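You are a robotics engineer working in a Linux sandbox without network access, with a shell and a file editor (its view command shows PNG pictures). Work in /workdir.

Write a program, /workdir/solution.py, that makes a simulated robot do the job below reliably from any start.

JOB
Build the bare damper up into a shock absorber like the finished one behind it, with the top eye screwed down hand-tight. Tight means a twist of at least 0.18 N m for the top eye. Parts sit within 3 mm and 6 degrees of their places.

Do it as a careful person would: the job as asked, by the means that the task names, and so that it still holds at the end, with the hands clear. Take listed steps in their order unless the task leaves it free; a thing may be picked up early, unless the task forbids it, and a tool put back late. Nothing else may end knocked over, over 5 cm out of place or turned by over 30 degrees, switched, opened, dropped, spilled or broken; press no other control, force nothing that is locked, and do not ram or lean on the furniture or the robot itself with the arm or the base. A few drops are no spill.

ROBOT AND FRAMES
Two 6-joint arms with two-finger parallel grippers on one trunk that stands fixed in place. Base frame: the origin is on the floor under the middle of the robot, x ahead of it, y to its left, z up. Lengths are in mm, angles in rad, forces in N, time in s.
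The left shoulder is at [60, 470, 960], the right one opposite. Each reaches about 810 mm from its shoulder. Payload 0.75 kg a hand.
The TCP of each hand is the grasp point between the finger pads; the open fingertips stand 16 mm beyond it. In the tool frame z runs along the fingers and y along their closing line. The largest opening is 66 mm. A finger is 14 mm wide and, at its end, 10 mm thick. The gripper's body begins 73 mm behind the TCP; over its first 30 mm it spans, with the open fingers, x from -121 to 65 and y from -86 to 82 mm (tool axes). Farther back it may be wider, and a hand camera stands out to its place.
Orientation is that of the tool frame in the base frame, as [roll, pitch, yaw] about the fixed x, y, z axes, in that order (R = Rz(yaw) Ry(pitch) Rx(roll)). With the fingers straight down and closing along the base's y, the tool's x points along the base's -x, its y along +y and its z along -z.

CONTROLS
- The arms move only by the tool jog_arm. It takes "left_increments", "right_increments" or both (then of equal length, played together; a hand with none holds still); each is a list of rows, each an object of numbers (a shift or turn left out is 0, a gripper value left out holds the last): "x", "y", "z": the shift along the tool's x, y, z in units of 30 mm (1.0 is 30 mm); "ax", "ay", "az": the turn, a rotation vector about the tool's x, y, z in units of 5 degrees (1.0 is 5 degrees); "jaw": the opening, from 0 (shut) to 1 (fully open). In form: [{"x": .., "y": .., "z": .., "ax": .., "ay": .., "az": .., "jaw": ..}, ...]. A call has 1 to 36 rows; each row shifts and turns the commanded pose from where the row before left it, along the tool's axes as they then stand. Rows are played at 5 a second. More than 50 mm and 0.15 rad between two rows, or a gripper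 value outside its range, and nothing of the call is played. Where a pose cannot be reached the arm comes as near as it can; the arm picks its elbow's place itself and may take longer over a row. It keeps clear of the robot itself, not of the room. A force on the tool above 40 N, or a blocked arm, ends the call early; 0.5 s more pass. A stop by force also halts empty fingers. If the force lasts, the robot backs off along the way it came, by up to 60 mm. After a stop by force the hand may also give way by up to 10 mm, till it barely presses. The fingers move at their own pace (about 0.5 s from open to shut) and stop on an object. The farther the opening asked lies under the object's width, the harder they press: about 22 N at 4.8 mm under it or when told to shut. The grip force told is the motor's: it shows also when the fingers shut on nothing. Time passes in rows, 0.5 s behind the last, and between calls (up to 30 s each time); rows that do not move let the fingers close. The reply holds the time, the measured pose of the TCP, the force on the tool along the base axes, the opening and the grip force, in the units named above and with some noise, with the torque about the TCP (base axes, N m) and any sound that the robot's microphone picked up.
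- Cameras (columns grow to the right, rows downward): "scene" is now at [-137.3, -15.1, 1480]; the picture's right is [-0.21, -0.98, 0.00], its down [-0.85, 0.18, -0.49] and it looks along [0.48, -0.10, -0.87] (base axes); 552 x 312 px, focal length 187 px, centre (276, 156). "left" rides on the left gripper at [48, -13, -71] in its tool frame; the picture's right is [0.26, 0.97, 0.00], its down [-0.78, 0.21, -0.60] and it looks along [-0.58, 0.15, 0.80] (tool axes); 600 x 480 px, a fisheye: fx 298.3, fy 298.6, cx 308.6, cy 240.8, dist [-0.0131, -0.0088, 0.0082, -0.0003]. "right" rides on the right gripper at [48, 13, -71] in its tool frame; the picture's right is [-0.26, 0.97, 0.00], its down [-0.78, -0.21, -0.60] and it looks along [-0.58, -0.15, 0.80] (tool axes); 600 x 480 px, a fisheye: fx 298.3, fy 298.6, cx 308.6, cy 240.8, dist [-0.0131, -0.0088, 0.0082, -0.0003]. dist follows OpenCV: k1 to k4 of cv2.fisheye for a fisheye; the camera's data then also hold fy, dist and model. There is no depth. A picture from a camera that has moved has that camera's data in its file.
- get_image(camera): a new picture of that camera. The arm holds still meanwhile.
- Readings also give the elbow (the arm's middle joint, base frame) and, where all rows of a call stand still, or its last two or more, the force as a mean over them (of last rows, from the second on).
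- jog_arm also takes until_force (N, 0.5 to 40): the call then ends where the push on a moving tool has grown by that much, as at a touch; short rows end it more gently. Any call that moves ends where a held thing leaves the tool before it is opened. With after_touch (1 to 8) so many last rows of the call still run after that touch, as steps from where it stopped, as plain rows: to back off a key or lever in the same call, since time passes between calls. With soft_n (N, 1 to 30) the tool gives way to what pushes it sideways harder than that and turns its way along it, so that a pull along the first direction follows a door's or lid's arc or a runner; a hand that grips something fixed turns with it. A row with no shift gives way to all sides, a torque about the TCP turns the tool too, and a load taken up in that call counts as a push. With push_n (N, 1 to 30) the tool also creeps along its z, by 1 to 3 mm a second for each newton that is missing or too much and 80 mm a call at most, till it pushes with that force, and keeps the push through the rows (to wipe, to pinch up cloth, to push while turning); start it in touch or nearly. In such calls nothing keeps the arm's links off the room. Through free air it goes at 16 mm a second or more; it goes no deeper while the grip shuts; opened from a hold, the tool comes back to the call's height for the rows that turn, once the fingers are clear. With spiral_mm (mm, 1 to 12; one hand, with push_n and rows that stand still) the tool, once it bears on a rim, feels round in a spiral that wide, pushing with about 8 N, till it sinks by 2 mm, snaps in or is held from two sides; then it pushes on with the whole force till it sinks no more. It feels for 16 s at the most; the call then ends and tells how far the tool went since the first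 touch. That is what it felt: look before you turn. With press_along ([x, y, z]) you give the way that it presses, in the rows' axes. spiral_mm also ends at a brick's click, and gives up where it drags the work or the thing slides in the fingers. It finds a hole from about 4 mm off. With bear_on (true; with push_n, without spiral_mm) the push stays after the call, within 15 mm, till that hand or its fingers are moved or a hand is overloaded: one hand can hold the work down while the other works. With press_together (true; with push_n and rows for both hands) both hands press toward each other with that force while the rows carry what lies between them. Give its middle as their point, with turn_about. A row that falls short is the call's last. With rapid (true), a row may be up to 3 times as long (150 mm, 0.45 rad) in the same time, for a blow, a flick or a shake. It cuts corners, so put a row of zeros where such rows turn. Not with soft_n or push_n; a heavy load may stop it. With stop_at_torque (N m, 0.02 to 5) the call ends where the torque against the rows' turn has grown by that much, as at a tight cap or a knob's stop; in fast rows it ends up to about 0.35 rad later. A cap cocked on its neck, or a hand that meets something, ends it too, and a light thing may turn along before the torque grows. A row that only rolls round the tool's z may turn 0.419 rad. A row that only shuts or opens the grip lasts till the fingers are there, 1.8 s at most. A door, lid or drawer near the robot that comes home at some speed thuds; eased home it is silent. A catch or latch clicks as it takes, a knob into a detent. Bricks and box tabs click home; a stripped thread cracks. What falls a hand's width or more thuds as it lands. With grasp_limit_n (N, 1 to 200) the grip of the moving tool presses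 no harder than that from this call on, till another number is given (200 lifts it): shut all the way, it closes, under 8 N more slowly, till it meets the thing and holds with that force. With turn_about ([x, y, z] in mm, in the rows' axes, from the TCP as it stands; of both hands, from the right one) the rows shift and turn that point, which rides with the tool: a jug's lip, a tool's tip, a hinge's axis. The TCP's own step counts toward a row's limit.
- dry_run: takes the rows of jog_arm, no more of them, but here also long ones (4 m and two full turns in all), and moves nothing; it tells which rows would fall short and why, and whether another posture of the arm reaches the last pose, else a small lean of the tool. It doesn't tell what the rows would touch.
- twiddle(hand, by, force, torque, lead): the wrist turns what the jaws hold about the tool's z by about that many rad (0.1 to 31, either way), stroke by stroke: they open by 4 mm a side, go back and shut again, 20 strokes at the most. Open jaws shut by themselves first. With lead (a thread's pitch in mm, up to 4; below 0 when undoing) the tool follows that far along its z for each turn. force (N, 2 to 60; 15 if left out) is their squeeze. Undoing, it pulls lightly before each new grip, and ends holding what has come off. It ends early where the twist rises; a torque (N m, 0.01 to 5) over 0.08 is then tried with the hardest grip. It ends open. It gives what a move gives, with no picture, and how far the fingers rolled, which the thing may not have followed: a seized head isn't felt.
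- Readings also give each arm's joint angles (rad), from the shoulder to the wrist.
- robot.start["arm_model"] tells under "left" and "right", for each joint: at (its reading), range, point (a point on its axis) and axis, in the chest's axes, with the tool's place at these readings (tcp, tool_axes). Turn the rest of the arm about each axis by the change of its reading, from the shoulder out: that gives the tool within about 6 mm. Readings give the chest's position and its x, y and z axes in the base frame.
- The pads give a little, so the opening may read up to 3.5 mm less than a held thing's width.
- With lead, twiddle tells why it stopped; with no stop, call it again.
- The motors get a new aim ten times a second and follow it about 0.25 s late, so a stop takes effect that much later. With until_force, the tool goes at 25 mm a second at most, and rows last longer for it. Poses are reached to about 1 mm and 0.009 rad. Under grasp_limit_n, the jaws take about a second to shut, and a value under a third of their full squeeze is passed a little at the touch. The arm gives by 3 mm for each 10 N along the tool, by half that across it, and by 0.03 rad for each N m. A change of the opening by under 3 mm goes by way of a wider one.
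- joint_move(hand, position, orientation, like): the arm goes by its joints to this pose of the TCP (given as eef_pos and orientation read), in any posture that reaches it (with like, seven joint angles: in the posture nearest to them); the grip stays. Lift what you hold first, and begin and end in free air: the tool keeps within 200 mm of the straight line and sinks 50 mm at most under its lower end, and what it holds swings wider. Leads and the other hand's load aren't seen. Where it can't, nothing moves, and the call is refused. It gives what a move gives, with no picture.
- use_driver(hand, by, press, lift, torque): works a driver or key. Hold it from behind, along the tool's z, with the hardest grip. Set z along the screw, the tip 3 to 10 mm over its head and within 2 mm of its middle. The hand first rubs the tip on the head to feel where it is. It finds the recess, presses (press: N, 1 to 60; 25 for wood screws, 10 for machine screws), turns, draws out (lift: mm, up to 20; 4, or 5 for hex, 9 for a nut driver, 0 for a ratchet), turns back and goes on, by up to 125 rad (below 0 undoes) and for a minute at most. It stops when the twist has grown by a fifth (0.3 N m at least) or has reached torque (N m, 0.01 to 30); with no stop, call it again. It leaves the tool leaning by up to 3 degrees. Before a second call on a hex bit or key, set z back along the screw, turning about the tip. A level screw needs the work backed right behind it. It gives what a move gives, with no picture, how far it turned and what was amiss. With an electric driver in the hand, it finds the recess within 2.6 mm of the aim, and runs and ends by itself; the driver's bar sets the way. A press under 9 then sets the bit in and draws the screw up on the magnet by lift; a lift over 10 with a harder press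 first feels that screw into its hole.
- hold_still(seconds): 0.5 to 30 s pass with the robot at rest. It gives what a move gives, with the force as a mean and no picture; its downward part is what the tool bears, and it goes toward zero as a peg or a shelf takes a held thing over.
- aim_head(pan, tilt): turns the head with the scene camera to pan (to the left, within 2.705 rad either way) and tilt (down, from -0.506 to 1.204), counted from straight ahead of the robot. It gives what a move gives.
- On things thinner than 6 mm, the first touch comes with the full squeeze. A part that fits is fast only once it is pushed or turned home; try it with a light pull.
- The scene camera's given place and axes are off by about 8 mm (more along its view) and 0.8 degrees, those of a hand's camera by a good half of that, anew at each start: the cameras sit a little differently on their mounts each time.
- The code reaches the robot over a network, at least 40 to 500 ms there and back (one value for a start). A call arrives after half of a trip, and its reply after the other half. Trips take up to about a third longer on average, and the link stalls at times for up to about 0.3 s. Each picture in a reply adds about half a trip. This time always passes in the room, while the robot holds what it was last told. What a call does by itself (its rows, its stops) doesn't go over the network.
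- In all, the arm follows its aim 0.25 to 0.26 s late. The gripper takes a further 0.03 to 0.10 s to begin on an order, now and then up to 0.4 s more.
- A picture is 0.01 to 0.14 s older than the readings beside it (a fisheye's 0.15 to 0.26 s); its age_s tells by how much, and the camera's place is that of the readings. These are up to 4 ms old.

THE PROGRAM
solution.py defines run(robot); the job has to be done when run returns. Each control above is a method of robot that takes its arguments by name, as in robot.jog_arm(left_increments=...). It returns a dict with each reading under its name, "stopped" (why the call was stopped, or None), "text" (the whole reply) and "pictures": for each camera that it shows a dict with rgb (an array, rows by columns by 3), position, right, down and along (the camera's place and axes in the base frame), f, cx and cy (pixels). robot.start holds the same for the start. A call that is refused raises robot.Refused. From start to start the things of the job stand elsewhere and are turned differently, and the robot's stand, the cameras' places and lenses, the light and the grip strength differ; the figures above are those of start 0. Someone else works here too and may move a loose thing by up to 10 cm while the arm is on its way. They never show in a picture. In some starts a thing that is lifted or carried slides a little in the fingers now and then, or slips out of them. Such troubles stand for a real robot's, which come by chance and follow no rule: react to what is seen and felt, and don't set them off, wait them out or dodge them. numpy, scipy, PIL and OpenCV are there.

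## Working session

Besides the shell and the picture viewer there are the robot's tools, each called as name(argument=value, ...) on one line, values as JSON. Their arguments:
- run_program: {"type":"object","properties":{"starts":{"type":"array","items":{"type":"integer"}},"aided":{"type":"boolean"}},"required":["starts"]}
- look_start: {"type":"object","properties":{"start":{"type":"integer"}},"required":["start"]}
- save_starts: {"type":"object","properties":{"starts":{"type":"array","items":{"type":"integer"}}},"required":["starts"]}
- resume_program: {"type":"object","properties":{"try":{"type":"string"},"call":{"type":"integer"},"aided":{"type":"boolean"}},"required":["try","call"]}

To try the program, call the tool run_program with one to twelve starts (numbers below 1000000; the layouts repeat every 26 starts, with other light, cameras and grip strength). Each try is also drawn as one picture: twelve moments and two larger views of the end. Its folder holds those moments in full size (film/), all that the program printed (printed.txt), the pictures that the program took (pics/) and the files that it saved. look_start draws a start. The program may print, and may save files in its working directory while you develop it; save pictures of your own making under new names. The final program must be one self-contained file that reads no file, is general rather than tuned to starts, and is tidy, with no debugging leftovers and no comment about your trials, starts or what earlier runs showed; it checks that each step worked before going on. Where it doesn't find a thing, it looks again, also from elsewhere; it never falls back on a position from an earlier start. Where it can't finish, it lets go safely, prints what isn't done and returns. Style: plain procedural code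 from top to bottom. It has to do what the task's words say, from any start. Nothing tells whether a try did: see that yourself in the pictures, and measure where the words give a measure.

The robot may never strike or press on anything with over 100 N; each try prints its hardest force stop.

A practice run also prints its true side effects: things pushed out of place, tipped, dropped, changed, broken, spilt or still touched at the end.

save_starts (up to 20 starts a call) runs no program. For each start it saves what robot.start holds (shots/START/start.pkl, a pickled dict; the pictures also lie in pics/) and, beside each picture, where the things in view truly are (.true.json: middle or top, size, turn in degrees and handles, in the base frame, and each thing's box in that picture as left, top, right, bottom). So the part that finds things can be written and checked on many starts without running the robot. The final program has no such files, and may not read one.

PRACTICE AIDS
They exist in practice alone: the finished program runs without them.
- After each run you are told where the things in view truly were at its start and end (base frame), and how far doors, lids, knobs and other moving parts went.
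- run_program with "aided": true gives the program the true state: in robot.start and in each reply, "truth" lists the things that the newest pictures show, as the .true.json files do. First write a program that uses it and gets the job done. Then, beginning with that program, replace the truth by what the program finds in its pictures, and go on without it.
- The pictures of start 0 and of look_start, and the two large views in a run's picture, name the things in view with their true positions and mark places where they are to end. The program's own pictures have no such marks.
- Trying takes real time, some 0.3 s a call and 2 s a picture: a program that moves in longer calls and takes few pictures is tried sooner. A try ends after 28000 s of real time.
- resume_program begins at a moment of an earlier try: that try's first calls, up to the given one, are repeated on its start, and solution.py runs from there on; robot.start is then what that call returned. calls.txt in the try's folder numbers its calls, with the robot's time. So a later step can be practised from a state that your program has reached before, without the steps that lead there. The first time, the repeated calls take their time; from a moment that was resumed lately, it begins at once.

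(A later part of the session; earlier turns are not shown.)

run_program(starts=[198,199,200,201,202,203,204,205,206])

```text
start 198: the program ran to its end; ended at 533 s after 186 calls; force stops 0; side effects: none; picture: runs/068_start198/film.png
truly, at the start (base frame, mm): spring collar middle [408.0, -259.0, 739.0], turned -21.0 degrees; yellow bump stop middle [442.0, -92.0, 741.0], turned 54.0 degrees; red shock spring middle [406.0, -31.0, 787.0], turned -85.0 degrees; black spring cap middle [512.0, -190.0, 739.0], turned -133.0 degrees; top eye middle [600.0, -97.0, 754.0], turned 124.0 degrees
truly, at the end (base frame, mm): spring collar middle [330.0, -200.0, 783.0], turned 34.0 degrees; yellow bump stop middle [330.0, -200.0, 856.0], turned 2.0 degrees; red shock spring middle [329.0, -200.0, 839.0], turned -100.0 degrees; black spring cap middle [330.0, -200.0, 900.0], turned -124.0 degrees; top eye middle [330.0, -200.0, 933.0], turned 101.0 degrees; silver gear shaft middle [370.0, -565.0, 777.0], turned 90.0 degrees; brown gear shaft middle [370.0, -629.0, 777.0], turned 90.0 degrees; small red-sealed bearing middle [285.0, -565.0, 742.0], turned 90.0 degrees; shaft block middle [325.0, -597.0, 742.0], turned -90.0 degrees; large red-sealed bearing middle [285.0, -629.0, 744.0], turned 90.0 degrees; medium brown gear middle [495.0, -585.0, 740.0], turned -120.0 degrees
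The top eye stands a twist of 0.43 N m.
The shock absorber is built and its top eye is tight.

start 199: the program ran to its end; ended at 536 s after 179 calls; force stops 0; side effects: none; picture: runs/068_start199/film.png
truly, at the start (base frame, mm): spring collar middle [255.0, -108.0, 739.0], turned 40.0 degrees; yellow bump stop middle [298.0, 35.0, 741.0], turned 72.0 degrees; red shock spring middle [415.0, -10.0, 787.0], turned -86.0 degrees; black spring cap middle [348.0, -210.0, 739.0], turned 152.0 degrees; top eye middle [451.0, -129.0, 754.0], turned 145.0 degrees; silver gear shaft middle [370.0, -465.0, 777.0], turned 90.0 degrees; brown gear shaft middle [370.0, -529.0, 777.0], turned 90.0 degrees; small red-sealed bearing middle [285.0, -465.0, 742.0], turned 90.0 degrees; shaft block middle [325.0, -497.0, 742.0], turned -90.0 degrees; medium brown gear middle [495.0, -485.0, 740.0], turned -120.0 degrees; large red-sealed bearing middle [285.0, -529.0, 744.0], turned 90.0 degrees
truly, at the end (base frame, mm): spring collar middle [330.0, -100.0, 783.0], turned -74.0 degrees; yellow bump stop middle [330.0, -100.0, 856.0], turned 68.0 degrees; red shock spring middle [330.0, -99.0, 839.0], turned -81.0 degrees; black spring cap middle [330.0, -100.0, 900.0], turned 161.0 degrees; top eye middle [330.0, -100.0, 933.0], turned -154.0 degrees; silver gear shaft middle [370.0, -465.0, 777.0], turned 90.0 degrees; brown gear shaft middle [370.0, -529.0, 777.0], turned 90.0 degrees; small red-sealed bearing middle [285.0, -465.0, 742.0], turned 90.0 degrees; shaft block middle [325.0, -497.0, 742.0], turned -90.0 degrees; large red-sealed bearing middle [285.0, -529.0, 744.0], turned 90.0 degrees; medium brown gear middle [495.0,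 -485.0, 740.0], turned -120.0 degrees; small silver gear middle [495.0, -570.0, 740.0], turned 70.0 degrees
The top eye stands a twist of 0.44 N m.
The shock absorber is built and its top eye is tight.

start 200: the program ran to its end; ended at 630 s after 192 calls; force stops 0; side effects: none; picture: runs/068_start200/film.png
truly, at the start (base frame, mm): spring collar middle [352.0, -26.0, 739.0], turned 88.0 degrees; yellow bump stop middle [287.0, -193.0, 741.0], turned -117.0 degrees; red shock spring middle [456.0, 60.0, 787.0], turned -169.0 degrees; black spring cap middle [252.0, -89.0, 739.0], turned 30.0 degrees; top eye middle [329.0, 236.0, 754.0], turned -137.0 degrees; silver gear shaft middle [370.0, -315.0, 777.0], turned 90.0 degrees; small red-sealed bearing middle [285.0, -315.0, 742.0], turned 90.0 degrees; brown gear shaft middle [370.0, -379.0, 777.0], turned 90.0 degrees; shaft block middle [325.0, -347.0, 742.0], turned -90.0 degrees; large red-sealed bearing middle [285.0, -379.0, 744.0], turned 90.0 degrees
truly, at the end (base frame, mm): spring collar middle [330.0, 50.0, 783.0], turned 44.0 degrees; yellow bump stop middle [330.0, 50.0, 856.0], turned 28.0 degrees; red shock spring middle [331.0, 50.0, 839.0], turned -179.0 degrees; black spring cap middle [330.0, 50.0, 900.0], turned 93.0 degrees; top eye middle [330.0, 50.0, 933.0], turned 90.0 degrees; brown gear shaft middle [370.0, -379.0, 777.0], turned 90.0 degrees; silver gear shaft middle [370.0, -315.0, 777.0], turned 90.0 degrees; large red-sealed bearing middle [285.0, -379.0, 744.0], turned 90.0 degrees; shaft block middle [325.0, -347.0, 742.0], turned -90.0 degrees; small red-sealed bearing middle [285.0, -315.0, 742.0], turned 90.0 degrees; small silver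 gear middle [495.0, -420.0, 740.0], turned 70.0 degrees; large brown gear middle [495.0, -510.0, 740.0], turned -52.0 degrees; medium brown gear middle [495.0, -335.0, 740.0], turned -120.0 degrees; long gear tray middle [495.0, -555.0, 735.0], turned -90.0 degrees; large silver gear middle [495.0, -595.0, 740.0], turned -137.0 degrees
The top eye stands a twist of 0.47 N m.
The shock absorber is built and its top eye is tight.

start 201: the program ran to its end; ended at 686 s after 219 calls; force stops 0; side effects: none; picture: runs/068_start201/film.png
truly, at the start (base frame, mm): spring collar middle [362.0, 194.0, 739.0], turned 138.0 degrees; yellow bump stop middle [410.0, -3.0, 741.0], turned -71.0 degrees; red shock spring middle [309.0, -8.0, 787.0], turned 48.0 degrees; black spring cap middle [400.0, -144.0, 739.0], turned -8.0 degrees; top eye middle [476.0, 89.0, 754.0], turned -40.0 degrees; silver gear shaft middle [420.0, -265.0, 777.0], turned 90.0 degrees; small red-sealed bearing middle [335.0, -265.0, 742.0], turned 90.0 degrees; brown gear shaft middle [420.0, -329.0, 777.0], turned 90.0 degrees; shaft block middle [375.0, -297.0, 742.0], turned -90.0 degrees; large red-sealed bearing middle [335.0, -329.0, 744.0], turned 90.0 degrees
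truly, at the end (base frame, mm): spring collar middle [380.0, 100.0, 783.0], turned -23.0 degrees; yellow bump stop middle [380.0, 100.0, 856.0], turned -124.0 degrees; red shock spring middle [380.0, 99.0, 839.0], turned 65.0 degrees; black spring cap middle [380.0, 100.0, 900.0], turned 125.0 degrees; top eye middle [380.0, 100.0, 933.0], turned 9.0 degrees; brown gear shaft middle [420.0, -329.0, 777.0], turned 90.0 degrees; large red-sealed bearing middle [335.0, -329.0, 744.0], turned 90.0 degrees; silver gear shaft middle [420.0, -265.0, 777.0], turned 90.0 degrees; shaft block middle [375.0, -297.0, 742.0], turned -90.0 degrees; small red-sealed bearing middle [335.0, -265.0, 742.0], turned 90.0 degrees; large brown gear middle [545.0, -460.0, 740.0], turned -52.0 degrees; small silver gear middle [545.0, -370.0, 740.0], turned 70.0 degrees; long gear tray middle [545.0, -505.0, 735.0], turned -90.0 degrees; large silver gear middle [545.0, -545.0, 740.0], turned -137.0 degrees; medium brown gear middle [545.0, -285.0, 740.0], turned -120.0 degrees
Looking again, as the collar has left the fingers.
The top eye stands a twist of 0.45 N m.
The shock absorber is built and its top eye is tight.

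start 202: the program ran to its end; ended at 603 s after 192 calls; force stops 0; side effects: none; picture: runs/068_start202/film.png
truly, at the start (base frame, mm): spring collar middle [254.0, -1.0, 739.0], turned 8.0 degrees; yellow bump stop middle [238.0, -95.0, 741.0], turned -58.0 degrees; red shock spring middle [488.0, -141.0, 787.0], turned -161.0 degrees; black spring cap middle [534.0, 53.0, 739.0], turned 114.0 degrees; top eye middle [364.0, 32.0, 754.0], turned -105.0 degrees; silver gear shaft middle [370.0, -465.0, 777.0], turned 90.0 degrees; small red-sealed bearing middle [285.0, -465.0, 742.0], turned 90.0 degrees
truly, at the end (base frame, mm): spring collar middle [330.0, -100.0, 783.0], turned -76.0 degrees; yellow bump stop middle [330.0, -100.0, 856.0], turned -158.0 degrees; red shock spring middle [330.0, -99.0, 839.0], turned -138.0 degrees; black spring cap middle [330.0, -100.0, 900.0], turned 71.0 degrees; top eye middle [330.0, -100.0, 933.0], turned -156.0 degrees; silver gear shaft middle [370.0, -465.0, 777.0], turned 90.0 degrees; brown gear shaft middle [370.0, -529.0, 777.0], turned 90.0 degrees; small red-sealed bearing middle [285.0, -465.0, 742.0], turned 90.0 degrees; shaft block middle [325.0, -497.0, 742.0], turned -90.0 degrees; large red-sealed bearing middle [285.0, -529.0, 744.0], turned 90.0 degrees; medium brown gear middle [495.0, -485.0, 740.0], turned -120.0 degrees; small silver gear middle [495.0, -570.0, 740.0], turned 70.0 degrees
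Looking again, as the collar has left the fingers.
The top eye stands a twist of 0.45 N m.
The shock absorber is built and its top eye is tight.

start 203: the program ran to its end; ended at 594 s after 198 calls; force stops 0; side effects: none; picture: runs/068_start203/film.png
truly, at the start (base frame, mm): spring collar middle [353.0, 41.0, 739.0], turned 175.0 degrees; yellow bump stop middle [364.0, -184.0, 741.0], turned -158.0 degrees; red shock spring middle [505.0, 23.0, 787.0], turned -150.0 degrees; black spring cap middle [359.0, -253.0, 739.0], turned 38.0 degrees; top eye middle [441.0, 50.0, 754.0], turned -80.0 degrees; silver gear shaft middle [470.0, -465.0, 777.0], turned 90.0 degrees; small red-sealed bearing middle [385.0, -465.0, 742.0], turned 90.0 degrees; shaft block middle [425.0, -497.0, 742.0], turned -90.0 degrees; brown gear shaft middle [470.0, -529.0, 777.0], turned 90.0 degrees
truly, at the end (base frame, mm): spring collar middle [430.0, -100.0, 783.0], turned 159.0 degrees; yellow bump stop middle [430.0, -100.0, 856.0], turned 152.0 degrees; red shock spring middle [431.0, -99.0, 839.0], turned -133.0 degrees; black spring cap middle [430.0, -100.0, 900.0], turned 47.0 degrees; top eye middle [430.0, -100.0, 933.0], turned -92.0 degrees; silver gear shaft middle [470.0, -465.0, 777.0], turned 90.0 degrees; small red-sealed bearing middle [385.0, -465.0, 742.0], turned 90.0 degrees; brown gear shaft middle [470.0, -529.0, 777.0], turned 90.0 degrees; large red-sealed bearing middle [385.0, -529.0, 744.0], turned 90.0 degrees; shaft block middle [425.0, -497.0, 742.0], turned -90.0 degrees
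The top eye stands a twist of 0.45 N m.
The shock absorber is built and its top eye is tight.

start 204: the program ran to its end; ended at 536 s after 176 calls; force stops 0; side effects: none; picture: runs/068_start204/film.png
truly, at the start (base frame, mm): spring collar middle [279.0, -17.0, 739.0], turned 75.0 degrees; yellow bump stop middle [469.0, -65.0, 741.0], turned 135.0 degrees; red shock spring middle [402.0, -7.0, 787.0], turned -93.0 degrees; black spring cap middle [316.0, -319.0, 739.0], turned -176.0 degrees; top eye middle [498.0, 34.0, 754.0], turned 100.0 degrees; silver gear shaft middle [370.0, -515.0, 777.0], turned 90.0 degrees; small red-sealed bearing middle [285.0, -515.0, 742.0], turned 90.0 degrees
truly, at the end (base frame, mm): spring collar middle [330.0, -150.0, 783.0], turned 76.0 degrees; yellow bump stop middle [330.0, -150.0, 856.0], turned 105.0 degrees; red shock spring middle [331.0, -149.0, 839.0], turned -85.0 degrees; black spring cap middle [330.0, -150.0, 900.0], turned -149.0 degrees; top eye middle [330.0, -150.0, 933.0], turned 85.0 degrees; silver gear shaft middle [370.0, -515.0, 777.0], turned 90.0 degrees; brown gear shaft middle [370.0, -579.0, 777.0], turned 90.0 degrees; small red-sealed bearing middle [285.0, -515.0, 742.0], turned 90.0 degrees; shaft block middle [325.0, -547.0, 742.0], turned -90.0 degrees; large red-sealed bearing middle [285.0, -579.0, 744.0], turned 90.0 degrees; medium brown gear middle [495.0, -535.0, 740.0], turned -120.0 degrees; small silver gear middle [495.0, -620.0, 740.0], turned 70.0 degrees
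The top eye stands a twist of 0.45 N m.
The shock absorber is built and its top eye is tight.

start 205: the program ran to its end; ended at 595 s after 197 calls; force stops 0; side effects: none; picture: runs/068_start205/film.png
truly, at the start (base frame, mm): spring collar middle [299.0, -243.0, 739.0], turned 16.0 degrees; yellow bump stop middle [371.0, -60.0, 741.0], turned 149.0 degrees; red shock spring middle [316.0, 26.0, 787.0], turned -73.0 degrees; black spring cap middle [395.0, -260.0, 739.0], turned 36.0 degrees; top eye middle [463.0, -230.0, 754.0], turned -125.0 degrees; silver gear shaft middle [370.0, -515.0, 777.0], turned 90.0 degrees; small red-sealed bearing middle [285.0, -515.0, 742.0], turned 90.0 degrees; brown gear shaft middle [370.0, -579.0, 777.0], turned 90.0 degrees; shaft block middle [325.0, -547.0, 742.0], turned -90.0 degrees; large red-sealed bearing middle [285.0, -579.0, 744.0], turned 90.0 degrees
truly, at the end (base frame, mm): spring collar middle [330.0, -150.0, 783.0], turned 38.0 degrees; yellow bump stop middle [330.0, -150.0, 856.0], turned -88.0 degrees; red shock spring middle [331.0, -149.0, 839.0], turned -80.0 degrees; black spring cap middle [330.0, -150.0, 900.0], turned 73.0 degrees; top eye middle [330.0, -150.0, 933.0], turned -70.0 degrees; silver gear shaft middle [370.0, -515.0, 777.0], turned 90.0 degrees; brown gear shaft middle [370.0, -579.0, 777.0], turned 90.0 degrees; small red-sealed bearing middle [285.0, -515.0, 742.0], turned 90.0 degrees; shaft block middle [325.0, -547.0, 742.0], turned -90.0 degrees; large red-sealed bearing middle [285.0, -579.0, 744.0], turned 90.0 degrees; medium brown gear middle [495.0, -535.0, 740.0], turned -120.0 degrees; small silver gear middle [495.0,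 -620.0, 740.0], turned 70.0 degrees
The top eye stands a twist of 0.47 N m.
The shock absorber is built and its top eye is tight.

start 206: the program ran to its end; ended at 575 s after 189 calls; force stops 0; side effects: none; picture: runs/068_start206/film.png
truly, at the start (base frame, mm): spring collar middle [481.0, -101.0, 739.0], turned -158.0 degrees; yellow bump stop middle [293.0, -144.0, 741.0], turned 113.0 degrees; red shock spring middle [306.0, -208.0, 787.0], turned -86.0 degrees; black spring cap middle [371.0, -320.0, 739.0], turned 88.0 degrees; top eye middle [358.0, 29.0, 754.0], turned -116.0 degrees; silver gear shaft middle [420.0, -465.0, 777.0], turned 90.0 degrees; brown gear shaft middle [420.0, -529.0, 777.0], turned 90.0 degrees; small red-sealed bearing middle [335.0, -465.0, 742.0], turned 90.0 degrees; shaft block middle [375.0, -497.0, 742.0], turned -90.0 degrees; large red-sealed bearing middle [335.0, -529.0, 744.0], turned 90.0 degrees
truly, at the end (base frame, mm): spring collar middle [381.0, -100.0, 783.0], turned -115.0 degrees; yellow bump stop middle [380.0, -100.0, 856.0], turned -146.0 degrees; red shock spring middle [381.0, -100.0, 839.0], turned -67.0 degrees; black spring cap middle [381.0, -100.0, 900.0], turned 114.0 degrees; top eye middle [380.0, -100.0, 933.0], turned -159.0 degrees; silver gear shaft middle [420.0, -465.0, 777.0], turned 90.0 degrees; brown gear shaft middle [420.0, -529.0, 777.0], turned 90.0 degrees; small red-sealed bearing middle [335.0, -465.0, 742.0], turned 90.0 degrees; large red-sealed bearing middle [335.0, -529.0, 744.0], turned 90.0 degrees; shaft block middle [375.0, -497.0, 742.0], turned -90.0 degrees; medium brown gear middle [545.0, -485.0, 740.0], turned -120.0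 degrees; small silver gear middle [545.0, -570.0, 740.0], turned 70.0 degrees
The top eye stands a twist of 0.43 N m.
The shock absorber is built and its top eye is tight.
```

View /workdir/runs/068_start201/film.png

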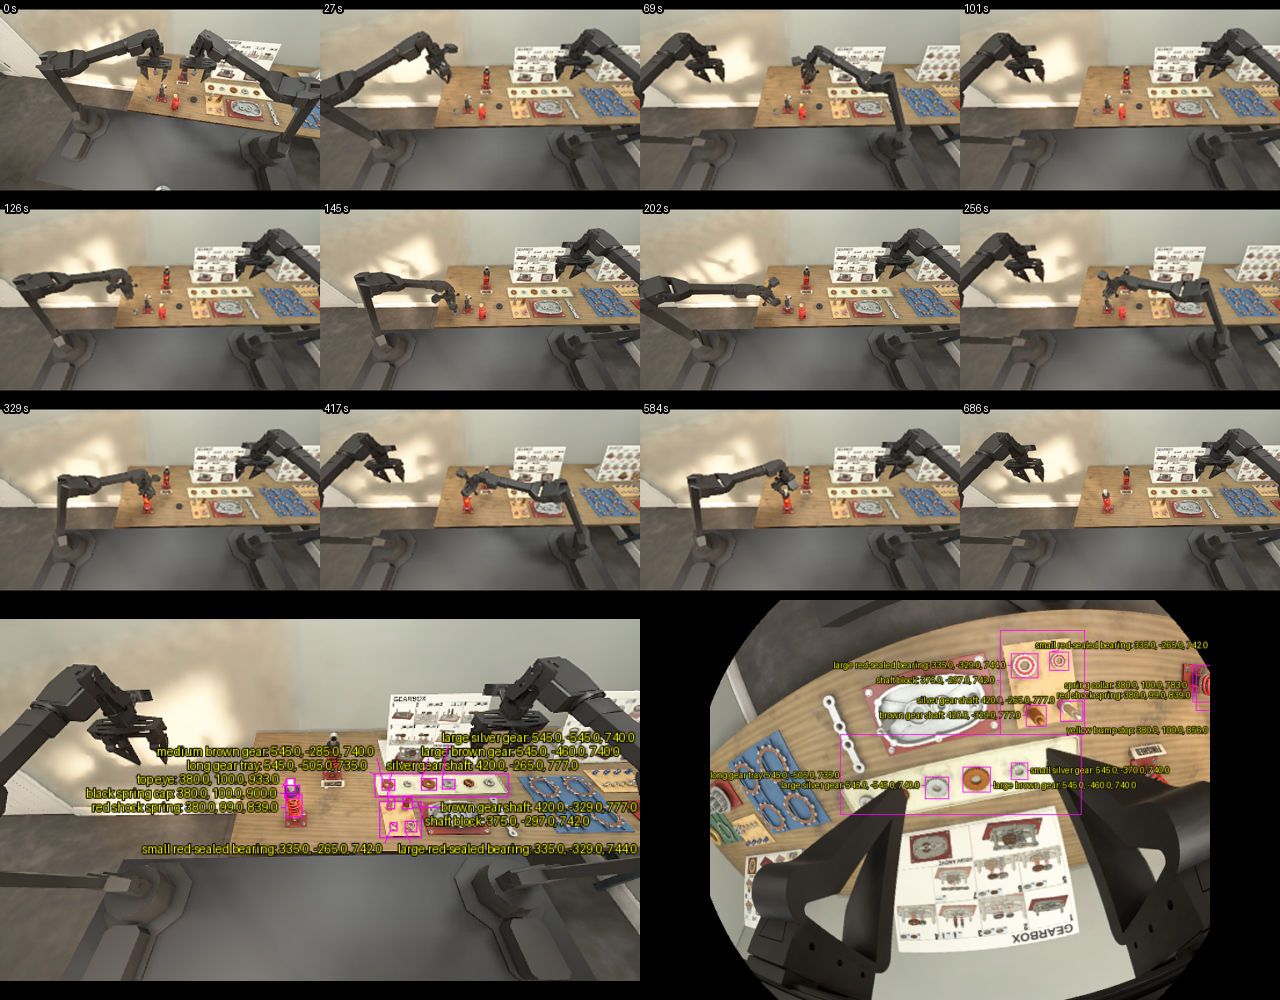

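```bash
cd /workdir; for s in 201 202; do cat runs/068_start$s/printed.txt; done; ls runs/068_start201 runs/068_start201/film
```

```text
Looking again, as the collar has left the fingers.
The top eye stands a twist of 0.45 N m.
The shock absorber is built and its top eye is tight.
Looking again, as the collar has left the fingers.
The top eye stands a twist of 0.45 N m.
The shock absorber is built and its top eye is tight.
runs/068_start201:
calls.txt
film
film.png
pics
printed.txt
solution.py

runs/068_start201/film:
00_0s.png
01_27s.png
02_69s.png
03_101s.png
04_126s.png
05_145s.png
06_202s.png
07_256s.png
08_329s.png
09_417s.png
10_584s.png
11_686s.png
```

run_program(starts=[207,208,209,210,211,212,213,214])

```text
start 207: the program ran to its end; ended at 590 s after 202 calls; force stops 0; side effects: none; picture: runs/069_start207/film.png
truly, at the start (base frame, mm): spring collar middle [349.0, -223.0, 739.0], turned 43.0 degrees; yellow bump stop middle [471.0, -155.0, 741.0], turned 156.0 degrees; red shock spring middle [563.0, -11.0, 787.0], turned -92.0 degrees; black spring cap middle [481.0, -259.0, 739.0], turned 104.0 degrees; top eye middle [391.0, 45.0, 754.0], turned -22.0 degrees; silver gear shaft middle [420.0, -465.0, 777.0], turned 90.0 degrees; small red-sealed bearing middle [335.0, -465.0, 742.0], turned 90.0 degrees; brown gear shaft middle [420.0, -529.0, 777.0], turned 90.0 degrees; shaft block middle [375.0, -497.0, 742.0], turned -90.0 degrees; large red-sealed bearing middle [335.0, -529.0, 744.0], turned 90.0 degrees; medium brown gear middle [545.0, -485.0, 740.0], turned -120.0 degrees
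truly, at the end (base frame, mm): spring collar middle [380.0, -100.0, 783.0], turned 42.0 degrees; yellow bump stop middle [380.0, -100.0, 856.0], turned -166.0 degrees; red shock spring middle [379.0, -100.0, 839.0], turned -19.0 degrees; black spring cap middle [380.0, -100.0, 900.0], turned -174.0 degrees; top eye middle [380.0, -100.0, 933.0], turned -79.0 degrees; silver gear shaft middle [420.0, -465.0, 777.0], turned 90.0 degrees; brown gear shaft middle [420.0, -529.0, 777.0], turned 90.0 degrees; small red-sealed bearing middle [335.0, -465.0, 742.0], turned 90.0 degrees; large red-sealed bearing middle [335.0, -529.0, 744.0], turned 90.0 degrees; shaft block middle [375.0, -497.0, 742.0], turned -90.0 degrees; medium brown gear middle [545.0, -485.0, 740.0], turned -120.0 degrees
Looking again, as the collar has left the fingers.
The top eye stands a twist of 0.49 N m.
The shock absorber is built and its top eye is tight.

start 208: the program ran to its end; ended at 526 s after 179 calls; force stops 0; side effects: none; picture: runs/069_start208/film.png
truly, at the start (base frame, mm): spring collar middle [508.0, -10.0, 739.0], turned -177.0 degrees; yellow bump stop middle [397.0, -9.0, 741.0], turned 54.0 degrees; red shock spring middle [327.0, 158.0, 787.0], turned -143.0 degrees; black spring cap middle [264.0, 64.0, 739.0], turned -39.0 degrees; top eye middle [473.0, 217.0, 754.0], turned -169.0 degrees
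truly, at the end (base frame, mm): spring collar middle [375.0, 92.0, 783.0], turned -139.0 degrees; yellow bump stop middle [375.0, 92.0, 856.0], turned 54.0 degrees; red shock spring middle [375.0, 92.0, 839.0], turned -91.0 degrees; black spring cap middle [375.0, 92.0, 900.0], turned -55.0 degrees; top eye middle [375.0, 92.0, 933.0], turned 106.0 degrees
The top eye stands a twist of 0.44 N m.
The shock absorber is built and its top eye is tight.

start 209: the program ran to its end; ended at 527 s after 180 calls; force stops 0; side effects: none; picture: runs/069_start209/film.png
truly, at the start (base frame, mm): spring collar middle [306.0, 112.0, 739.0], turned 62.0 degrees; yellow bump stop middle [525.0, -44.0, 741.0], turned 157.0 degrees; red shock spring middle [531.0, 98.0, 787.0], turned 46.0 degrees; black spring cap middle [402.0, -145.0, 739.0], turned -100.0 degrees; top eye middle [309.0, -126.0, 754.0], turned -118.0 degrees
truly, at the end (base frame, mm): spring collar middle [380.0, -50.0, 783.0], turned 30.0 degrees; yellow bump stop middle [380.0, -50.0, 856.0], turned 165.0 degrees; red shock spring middle [380.0, -51.0, 839.0], turned 50.0 degrees; black spring cap middle [380.0, -50.0, 900.0], turned -20.0 degrees; top eye middle [380.0, -50.0, 933.0], turned -75.0 degrees; silver gear shaft middle [420.0, -415.0, 777.0], turned 90.0 degrees; brown gear shaft middle [420.0, -479.0, 777.0], turned 90.0 degrees; small red-sealed bearing middle [335.0, -415.0, 742.0], turned 90.0 degrees; large red-sealed bearing middle [335.0, -479.0, 744.0], turned 90.0 degrees; shaft block middle [375.0, -447.0, 742.0], turned -90.0 degrees; medium brown gear middle [545.0, -435.0, 740.0], turned -120.0 degrees; small silver gear middle [545.0,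 -520.0, 740.0], turned 70.0 degrees
Looking again, as the collar has left the fingers.
The top eye stands a twist of 0.43 N m.
The shock absorber is built and its top eye is tight.

start 210: the program ran to its end; ended at 537 s after 192 calls; force stops 0; side effects: none; picture: runs/069_start210/film.png
truly, at the start (base frame, mm): spring collar middle [258.0, 138.0, 739.0], turned 12.0 degrees; yellow bump stop middle [433.0, 4.0, 741.0], turned -76.0 degrees; red shock spring middle [304.0, 241.0, 787.0], turned -1.0 degrees; black spring cap middle [369.0, -73.0, 739.0], turned -111.0 degrees; top eye middle [351.0, 166.0, 754.0], turned -53.0 degrees; silver gear shaft middle [370.0, -315.0, 777.0], turned 90.0 degrees; small red-sealed bearing middle [285.0, -315.0, 742.0], turned 90.0 degrees; brown gear shaft middle [370.0, -379.0, 777.0], turned 90.0 degrees; shaft block middle [325.0, -347.0, 742.0], turned -90.0 degrees
truly, at the end (base frame, mm): spring collar middle [330.0, 51.0, 783.0], turned -64.0 degrees; yellow bump stop middle [330.0, 50.0, 856.0], turned -63.0 degrees; red shock spring middle [330.0, 51.0, 839.0], turned -12.0 degrees; black spring cap middle [330.0, 50.0, 900.0], turned -132.0 degrees; top eye middle [330.0, 50.0, 933.0], turned -89.0 degrees; brown gear shaft middle [370.0, -379.0, 777.0], turned 90.0 degrees; silver gear shaft middle [370.0, -315.0, 777.0], turned 90.0 degrees; large red-sealed bearing middle [285.0, -379.0, 744.0], turned 90.0 degrees; shaft block middle [325.0, -347.0, 742.0], turned -90.0 degrees; small red-sealed bearing middle [285.0, -315.0, 742.0], turned 90.0 degrees; small silver gear middle [495.0, -420.0, 740.0], turned 70.0 degrees; large brown gear middle [495.0, -510.0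, 740.0], turned -52.0 degrees; medium brown gear middle [495.0, -335.0, 740.0], turned -120.0 degrees; long gear tray middle [495.0, -555.0, 735.0], turned -90.0 degrees; large silver gear middle [495.0, -595.0, 740.0], turned -137.0 degrees
The top eye stands a twist of 0.44 N m.
The shock absorber is built and its top eye is tight.

start 211: the program ran to its end; ended at 531 s after 179 calls; force stops 0; side effects: none; picture: runs/069_start211/film.png
truly, at the start (base frame, mm): spring collar middle [477.0, -39.0, 739.0], turned 61.0 degrees; yellow bump stop middle [478.0, -204.0, 741.0], turned 121.0 degrees; red shock spring middle [433.0, -122.0, 787.0], turned -105.0 degrees; black spring cap middle [249.0, -245.0, 739.0], turned 164.0 degrees; top eye middle [345.0, 47.0, 754.0], turned -55.0 degrees
truly, at the end (base frame, mm): spring collar middle [330.0, -150.0, 783.0], turned 77.0 degrees; yellow bump stop middle [330.0, -150.0, 856.0], turned -92.0 degrees; red shock spring middle [330.0, -150.0, 839.0], turned -103.0 degrees; black spring cap middle [330.0, -150.0, 900.0], turned 27.0 degrees; top eye middle [330.0, -150.0, 933.0], turned -69.0 degrees; silver gear shaft middle [370.0, -515.0, 777.0], turned 90.0 degrees; brown gear shaft middle [370.0, -579.0, 777.0], turned 90.0 degrees; small red-sealed bearing middle [285.0, -515.0, 742.0], turned 90.0 degrees; shaft block middle [325.0, -547.0, 742.0], turned -90.0 degrees; large red-sealed bearing middle [285.0, -579.0, 744.0], turned 90.0 degrees; medium brown gear middle [495.0, -535.0, 740.0], turned -120.0 degrees; small silver gear middle [495.0, -620.0, 740.0], turned 70.0 degrees
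The top eye stands a twist of 0.43 N m.
The shock absorber is built and its top eye is tight.

start 212: the program ran to its end; ended at 650 s after 207 calls; force stops 0; side effects: none; picture: runs/069_start212/film.png
truly, at the start (base frame, mm): spring collar middle [329.0, -221.0, 739.0], turned 90.0 degrees; yellow bump stop middle [443.0, -299.0, 741.0], turned -118.0 degrees; red shock spring middle [401.0, -220.0, 787.0], turned -159.0 degrees; black spring cap middle [491.0, -160.0, 739.0], turned 4.0 degrees; top eye middle [299.0, 32.0, 754.0], turned 118.0 degrees; silver gear shaft middle [420.0, -465.0, 777.0], turned 90.0 degrees; small red-sealed bearing middle [335.0, -465.0, 742.0], turned 90.0 degrees
truly, at the end (base frame, mm): spring collar middle [380.0, -99.0, 783.0], turned -136.0 degrees; yellow bump stop middle [380.0, -100.0, 856.0], turned 28.0 degrees; red shock spring middle [381.0, -100.0, 839.0], turned -138.0 degrees; black spring cap middle [380.0, -100.0, 900.0], turned 41.0 degrees; top eye middle [380.0, -100.0, 933.0], turned 16.0 degrees; silver gear shaft middle [420.0, -465.0, 777.0], turned 90.0 degrees; brown gear shaft middle [420.0, -529.0, 777.0], turned 90.0 degrees; small red-sealed bearing middle [335.0, -465.0, 742.0], turned 90.0 degrees; large red-sealed bearing middle [335.0, -529.0, 744.0], turned 90.0 degrees; shaft block middle [375.0, -497.0, 742.0], turned -90.0 degrees; medium brown gear middle [545.0, -485.0, 740.0], turned -120.0 degrees; small silver gear middle [545.0, -570.0, 740.0], turned 70.0 degrees
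The top eye stands a twist of 0.43 N m.
The shock absorber is built and its top eye is tight.

start 213: the program ran to its end; ended at 589 s after 196 calls; force stops 0; side effects: none; picture: runs/069_start213/film.png
truly, at the start (base frame, mm): spring collar middle [374.0, 224.0, 739.0], turned 176.0 degrees; yellow bump stop middle [454.0, 75.0, 741.0], turned 125.0 degrees; red shock spring middle [422.0, -107.0, 787.0], turned -147.0 degrees; black spring cap middle [290.0, -42.0, 739.0], turned -32.0 degrees; top eye middle [490.0, 189.0, 754.0], turned -83.0 degrees; silver gear shaft middle [370.0, -315.0, 777.0], turned 90.0 degrees; small red-sealed bearing middle [285.0, -315.0, 742.0], turned 90.0 degrees; brown gear shaft middle [370.0, -379.0, 777.0], turned 90.0 degrees; shaft block middle [325.0, -347.0, 742.0], turned -90.0 degrees; large red-sealed bearing middle [285.0, -379.0, 744.0], turned 90.0 degrees
truly, at the end (base frame, mm): spring collar middle [330.0, 50.0, 783.0], turned 151.0 degrees; yellow bump stop middle [330.0, 50.0, 856.0], turned 117.0 degrees; red shock spring middle [331.0, 50.0, 839.0], turned -129.0 degrees; black spring cap middle [330.0, 50.0, 900.0], turned -3.0 degrees; top eye middle [330.0, 50.0, 933.0], turned -86.0 degrees; brown gear shaft middle [370.0, -379.0, 777.0], turned 90.0 degrees; silver gear shaft middle [370.0, -315.0, 777.0], turned 90.0 degrees; large red-sealed bearing middle [285.0, -379.0, 744.0], turned 90.0 degrees; shaft block middle [325.0, -347.0, 742.0], turned -90.0 degrees; small red-sealed bearing middle [285.0, -315.0, 742.0], turned 90.0 degrees; small silver gear middle [495.0, -420.0, 740.0], turned 70.0 degrees; large brown gear middle [495.0, -510.0, 740.0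], turned -52.0 degrees; medium brown gear middle [495.0, -335.0, 740.0], turned -120.0 degrees; long gear tray middle [495.0, -555.0, 735.0], turned -90.0 degrees; large silver gear middle [495.0, -595.0, 740.0], turned -137.0 degrees
The top eye stands a twist of 0.48 N m.
The shock absorber is built and its top eye is tight.

start 214: the program ran to its end; ended at 589 s after 180 calls; force stops 0; side effects: none; picture: runs/069_start214/film.png
truly, at the start (base frame, mm): spring collar middle [383.0, 45.0, 739.0], turned 56.0 degrees; yellow bump stop middle [567.0, -71.0, 741.0], turned -123.0 degrees; red shock spring middle [469.0, 48.0, 787.0], turned -41.0 degrees; black spring cap middle [412.0, -204.0, 739.0], turned 170.0 degrees; top eye middle [347.0, -31.0, 754.0], turned -102.0 degrees
truly, at the end (base frame, mm): spring collar middle [430.0, -50.0, 783.0], turned 63.0 degrees; yellow bump stop middle [430.0, -50.0, 856.0], turned -100.0 degrees; red shock spring middle [431.0, -50.0, 839.0], turned -63.0 degrees; black spring cap middle [430.0, -50.0, 900.0], turned 169.0 degrees; top eye middle [430.0, -50.0, 933.0], turned -75.0 degrees; silver gear shaft middle [470.0, -415.0, 777.0], turned 90.0 degrees; brown gear shaft middle [470.0, -479.0, 777.0], turned 90.0 degrees; small red-sealed bearing middle [385.0, -415.0, 742.0], turned 90.0 degrees; large red-sealed bearing middle [385.0, -479.0, 744.0], turned 90.0 degrees; shaft block middle [425.0, -447.0, 742.0], turned -90.0 degrees
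The top eye stands a twist of 0.45 N m.
The shock absorber is built and its top eye is tight.
```

```bash
cd /workdir; cmp solution.py dev/solution_064.py && echo same; for d in runs/064_start* runs/068_start* runs/069_start*; do cmp -s $d/solution.py solution.py && s=same || s=DIFF; echo "$d $s | $(tr '\n' ' ' < $d/printed.txt)"; done; echo; head -60 runs/069_start209/calls.txt | cut -c1-220
```

```text
same
runs/064_start189 same | The top eye stands a twist of 0.45 N m. The shock absorber is built and its top eye is tight. 
runs/064_start190 same | The top eye stands a twist of 0.47 N m. The shock absorber is built and its top eye is tight. 
runs/064_start191 same | The top eye stands a twist of 0.48 N m. The shock absorber is built and its top eye is tight. 
runs/064_start192 same | The top eye stands a twist of 0.48 N m. The shock absorber is built and its top eye is tight. 
runs/064_start193 same | The top eye stands a twist of 0.43 N m. The shock absorber is built and its top eye is tight. 
runs/064_start194 same | The top eye stands a twist of 0.43 N m. The shock absorber is built and its top eye is tight. 
runs/064_start195 same | The top eye stands a twist of 0.46 N m. The shock absorber is built and its top eye is tight. 
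runs/064_start196 same | The top eye stands a twist of 0.43 N m. The shock absorber is built and its top eye is tight. 
runs/064_start197 same | The top eye stands a twist of 0.45 N m. The shock absorber is built and its top eye is tight. 
runs/068_start198 same | The top eye stands a twist of 0.43 N m. The shock absorber is built and its top eye is tight. 
runs/068_start199 same | The top eye stands a twist of 0.44 N m. The shock absorber is built and its top eye is tight. 
runs/068_start200 same | The top eye stands a twist of 0.47 N m. The shock absorber is built and its top eye is tight. 
runs/068_start201 same | Looking again, as the collar has left the fingers. The top eye stands a twist of 0.45 N m. The shock absorber is built and its top eye is tight. 
runs/068_start202 same | Looking again, as the collar has left the fingers. The top eye stands a twist of 0.45 N m. The shock absorber is built and its top eye is tight. 
runs/068_start203 same | The top eye stands a twist of 0.45 N m. The shock absorber is built and its top eye is tight. 
runs/068_start204 same | The top eye stands a twist of 0.45 N m. The shock absorber is built and its top eye is tight. 
runs/068_start205 same | The top eye stands a twist of 0.47 N m. The shock absorber is built and its top eye is tight. 
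runs/068_start206 same | The top eye stands a twist of 0.43 N m. The shock absorber is built and its top eye is tight. 
runs/069_start207 same | Looking again, as the collar has left the fingers. The top eye stands a twist of 0.49 N m. The shock absorber is built and its top eye is tight. 
runs/069_start208 same | The top eye stands a twist of 0.44 N m. The shock absorber is built and its top eye is tight. 
runs/069_start209 same | Looking again, as the collar has left the fingers. The top eye stands a twist of 0.43 N m. The shock absorber is built and its top eye is tight. 
runs/069_start210 same | The top eye stands a twist of 0.44 N m. The shock absorber is built and its top eye is tight. 
runs/069_start211 same | The top eye stands a twist of 0.43 N m. The shock absorber is built and its top eye is tight. 
runs/069_start212 same | The top eye stands a twist of 0.43 N m. The shock absorber is built and its top eye is tight. 
runs/069_start213 same | The top eye stands a twist of 0.48 N m. The shock absorber is built and its top eye is tight. 
runs/069_start214 same | The top eye stands a twist of 0.45 N m. The shock absorber is built and its top eye is tight. 

1 7.7 s jog_arm
2 8.5 s joint_move
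3 16.1 s jog_arm
4 17.0 s joint_move
5 18.1 s aim_head
6 18.3 s get_image
7 25.2 s jog_arm
8 25.3 s get_image
9 33.1 s jog_arm
10 33.2 s get_image
11 40.6 s jog_arm
12 40.7 s get_image
13 46.4 s jog_arm
14 46.5 s get_image
15 52.1 s jog_arm
16 56.5 s jog_arm
17 56.7 s get_image
18 62.9 s jog_arm
19 63.0 s get_image
20 70.2 s jog_arm
21 70.3 s get_image
22 76.0 s jog_arm
23 76.1 s get_image
24 89.4 s get_image
25 97.5 s jog_arm
26 97.6 s get_image
27 97.9 s get_image
28 101.4 s jog_arm
29 101.5 s get_image
30 104.1 s jog_arm
31 106.1 s jog_arm
32 107.3 s jog_arm
33 114.9 s jog_arm
34 115.0 s get_image
35 119.7 s jog_arm
36 120.0 s get_image
37 122.2 s jog_arm
38 124.0 s jog_arm
39 131.7 s jog_arm
40 133.1 s jog_arm
41 138.3 s jog_arm
42 138.4 s get_image
43 139.9 s get_image
44 148.0 s jog_arm
45 149.0 s jog_arm
46 149.1 s get_image
47 149.4 s get_image
48 152.6 s jog_arm
49 152.7 s get_image
50 154.7 s jog_arm
51 156.1 s jog_arm
52 157.3 s jog_arm
53 162.6 s jog_arm
54 162.8 s get_image
55 165.0 s jog_arm
56 166.8 s jog_arm
57 169.1 s jog_arm
58 171.3 s jog_arm
59 178.9 s jog_arm
60 179.1 s get_image
```

View /workdir/runs/069_start212/film.png

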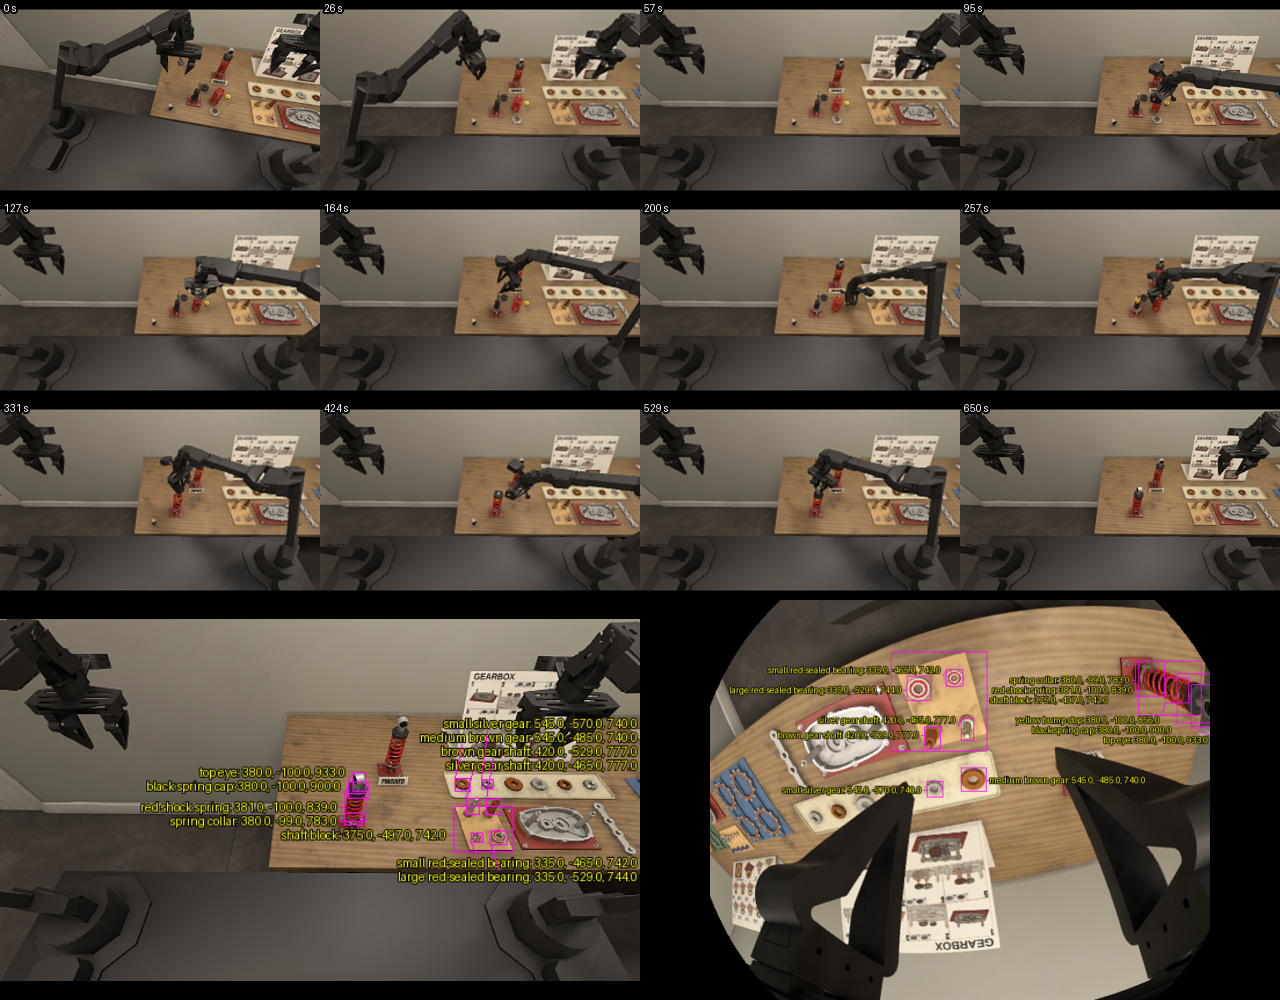

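```bash
cd /workdir; for r in 068_start201 068_start202 069_start207 069_start209; do echo $r; ls runs/$r/pics | grep png | head -34 | tr '\n' ' '; echo; sed -n 22,66p runs/$r/calls.txt | awk '{printf "%s:%s:%s ", $1,$2,substr($4,1,3)}'; echo; done; grep -n "left the fingers" solution.py
```

```text
068_start201
000_left.png 000_right.png 000_scene.png 009_scene.png 011_left.png 015_left.png 018_left.png 021_left.png 026_right.png 029_right.png 032_right.png 035_right.png 036_scene.png 042_scene.png 043_left.png 045_left.png 056_left.png 057_scene.png 060_scene.png 061_left.png 063_left.png 071_left.png 073_left.png 079_left.png 084_left.png 085_scene.png 090_scene.png 091_right.png 093_right.png 099_right.png 106_right.png 115_right.png 119_left.png 121_left.png 
22:76.3:get 23:81.8:jog 24:82.1:get 25:95.0:get 26:101.3:jog 27:109.4:jog 28:110.6:jog 29:110.9:get 30:111.5:get 31:116.2:jog 32:116.5:get 33:119.2:jog 34:121.1:jog 35:122.5:jog 36:125.8:jog 37:127.5:jog 38:134.1:jog 39:135.2:joi 40:135.5:get 41:137.5:get 42:144.8:jog 43:145.2:get 44:145.8:get 45:150.1:jog 46:150.5:get 47:153.5:jog 48:155.3:jog 49:156.8:jog 50:165.0:jog 51:167.3:jog 52:167.6:get 53:173.0:jog 54:173.3:get 55:175.7:jog 56:177.6:jog 57:185.5:jog 58:185.8:get 59:187.8:jog 60:191.9:jog 61:198.9:jog 62:199.2:get 63:201.6:get 64:208.2:jog 65:216.3:jog 66:218.3:jog 
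068_start202
000_left.png 000_right.png 000_scene.png 009_scene.png 012_left.png 015_left.png 018_left.png 021_left.png 025_right.png 028_right.png 031_right.png 034_right.png 035_scene.png 039_scene.png 040_right.png 042_right.png 050_right.png 052_right.png 065_right.png 066_scene.png 070_scene.png 071_right.png 073_right.png 079_right.png 084_right.png 094_right.png 098_right.png 100_right.png 106_right.png 119_right.png 123_left.png 125_left.png 131_left.png 138_left.png 
22:77.1:get 23:83.5:jog 24:83.8:get 25:96.4:get 26:104.8:jog 27:107.1:jog 28:107.4:get 29:108.0:get 30:111.8:jog 31:112.2:get 32:115.7:jog 33:117.7:jog 34:119.2:jog 35:127.4:jog 36:128.5:jog 37:128.8:get 38:133.6:jog 39:133.9:get 40:136.5:jog 41:138.4:jog 42:141.0:jog 43:143.7:jog 44:151.6:jog 45:153.0:jog 46:161.9:jog 47:162.9:jog 48:163.9:joi 49:164.3:get 50:167.0:get 51:175.5:jog 52:176.8:jog 53:177.2:get 54:177.8:get 55:181.5:jog 56:181.9:get 57:184.2:jog 58:186.0:jog 59:187.5:jog 60:195.1:jog 61:195.4:get 62:198.2:jog 63:200.4:jog 64:208.3:jog 65:208.7:get 66:211.7:jog 
069_start207
000_left.png 000_right.png 000_scene.png 009_scene.png 012_left.png 015_left.png 018_left.png 021_left.png 025_right.png 028_right.png 031_right.png 034_right.png 035_scene.png 037_scene.png 038_right.png 040_right.png 050_right.png 051_scene.png 053_scene.png 054_right.png 056_right.png 063_right.png 065_right.png 073_right.png 078_right.png 079_scene.png 083_scene.png 084_right.png 086_right.png 092_right.png 097_right.png 105_right.png 108_right.png 110_right.png 
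22:72.8:get 23:78.7:jog 24:78.9:get 25:91.8:get 26:95.8:jog 27:95.9:get 28:96.3:get 29:100.0:jog 30:100.2:get 31:103.0:jog 32:104.7:jog 33:106.5:jog 34:109.3:jog 35:110.8:jog 36:113.7:jog 37:114.6:joi 38:114.8:get 39:116.6:get 40:120.1:jog 41:120.3:get 42:120.7:get 43:124.4:jog 44:124.6:get 45:127.4:jog 46:128.8:jog 47:130.1:jog 48:136.4:jog 49:136.5:get 50:141.4:jog 51:141.6:get 52:143.9:jog 53:145.8:jog 54:148.3:jog 55:150.6:jog 56:158.3:jog 57:158.5:get 58:160.2:jog 59:164.4:jog 60:170.8:jog 61:171.0:get 62:172.7:get 63:180.9:jog 64:182.6:jog 65:182.8:get 66:183.1:get 
069_start209
000_left.png 000_right.png 000_scene.png 008_scene.png 011_left.png 014_left.png 017_left.png 020_left.png 024_right.png 027_right.png 030_right.png 033_right.png 034_scene.png 037_scene.png 038_right.png 040_right.png 047_right.png 049_right.png 057_right.png 058_scene.png 062_scene.png 063_right.png 065_right.png 071_right.png 079_right.png 088_right.png 092_left.png 094_left.png 100_left.png 112_left.png 116_right.png 118_right.png 124_right.png 129_right.png 
22:76.0:jog 23:76.1:get 24:89.4:get 25:97.5:jog 26:97.6:get 27:97.9:get 28:101.4:jog 29:101.5:get 30:104.1:jog 31:106.1:jog 32:107.3:jog 33:114.9:jog 34:115.0:get 35:119.7:jog 36:120.0:get 37:122.2:jog 38:124.0:jog 39:131.7:jog 40:133.1:jog 41:138.3:jog 42:138.4:get 43:139.9:get 44:148.0:jog 45:149.0:jog 46:149.1:get 47:149.4:get 48:152.6:jog 49:152.7:get 50:154.7:jog 51:156.1:jog 52:157.3:jog 53:162.6:jog 54:162.8:get 55:165.0:jog 56:166.8:jog 57:169.1:jog 58:171.3:jog 59:178.9:jog 60:179.1:get 61:182.6:jog 62:185.4:jog 63:187.8:jog 64:189.5:jog 65:190.7:jog 66:194.9:jog 
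29:        super().__init__(f"the {name} has left the fingers")
```

```bash
cd /workdir; cat > dev/sheet_c.py <<'E'
from PIL import Image, ImageDraw
rows=[("068_start201",["043_left","045_left","056_left","061_left"]),
("068_start202",["042_right","050_right","052_right","065_right"]),
("069_start207",["038_right","040_right","050_right","054_right"]),
("069_start209",["040_right","047_right","049_right","057_right"])]
W,H=400,320
S=Image.new("RGB",(4*W,4*H))
for i,(r,ps) in enumerate(rows):
    for j,p in enumerate(ps):
        im=Image.open(f"runs/{r}/pics/{p}.png").convert("RGB").resize((W,H))
        ImageDraw.Draw(im).text((4,4),r+" "+p,fill=(255,255,0))
        S.paste(im,(j*W,i*H))
S.save("dev/sheet_c.png")
E
python3 dev/sheet_c.py; grep -n "Lost" solution.py
```

```text
25:class Lost(Unfinished):
792:            raise Lost(name, hand)
1562:        except Lost as loss:
```

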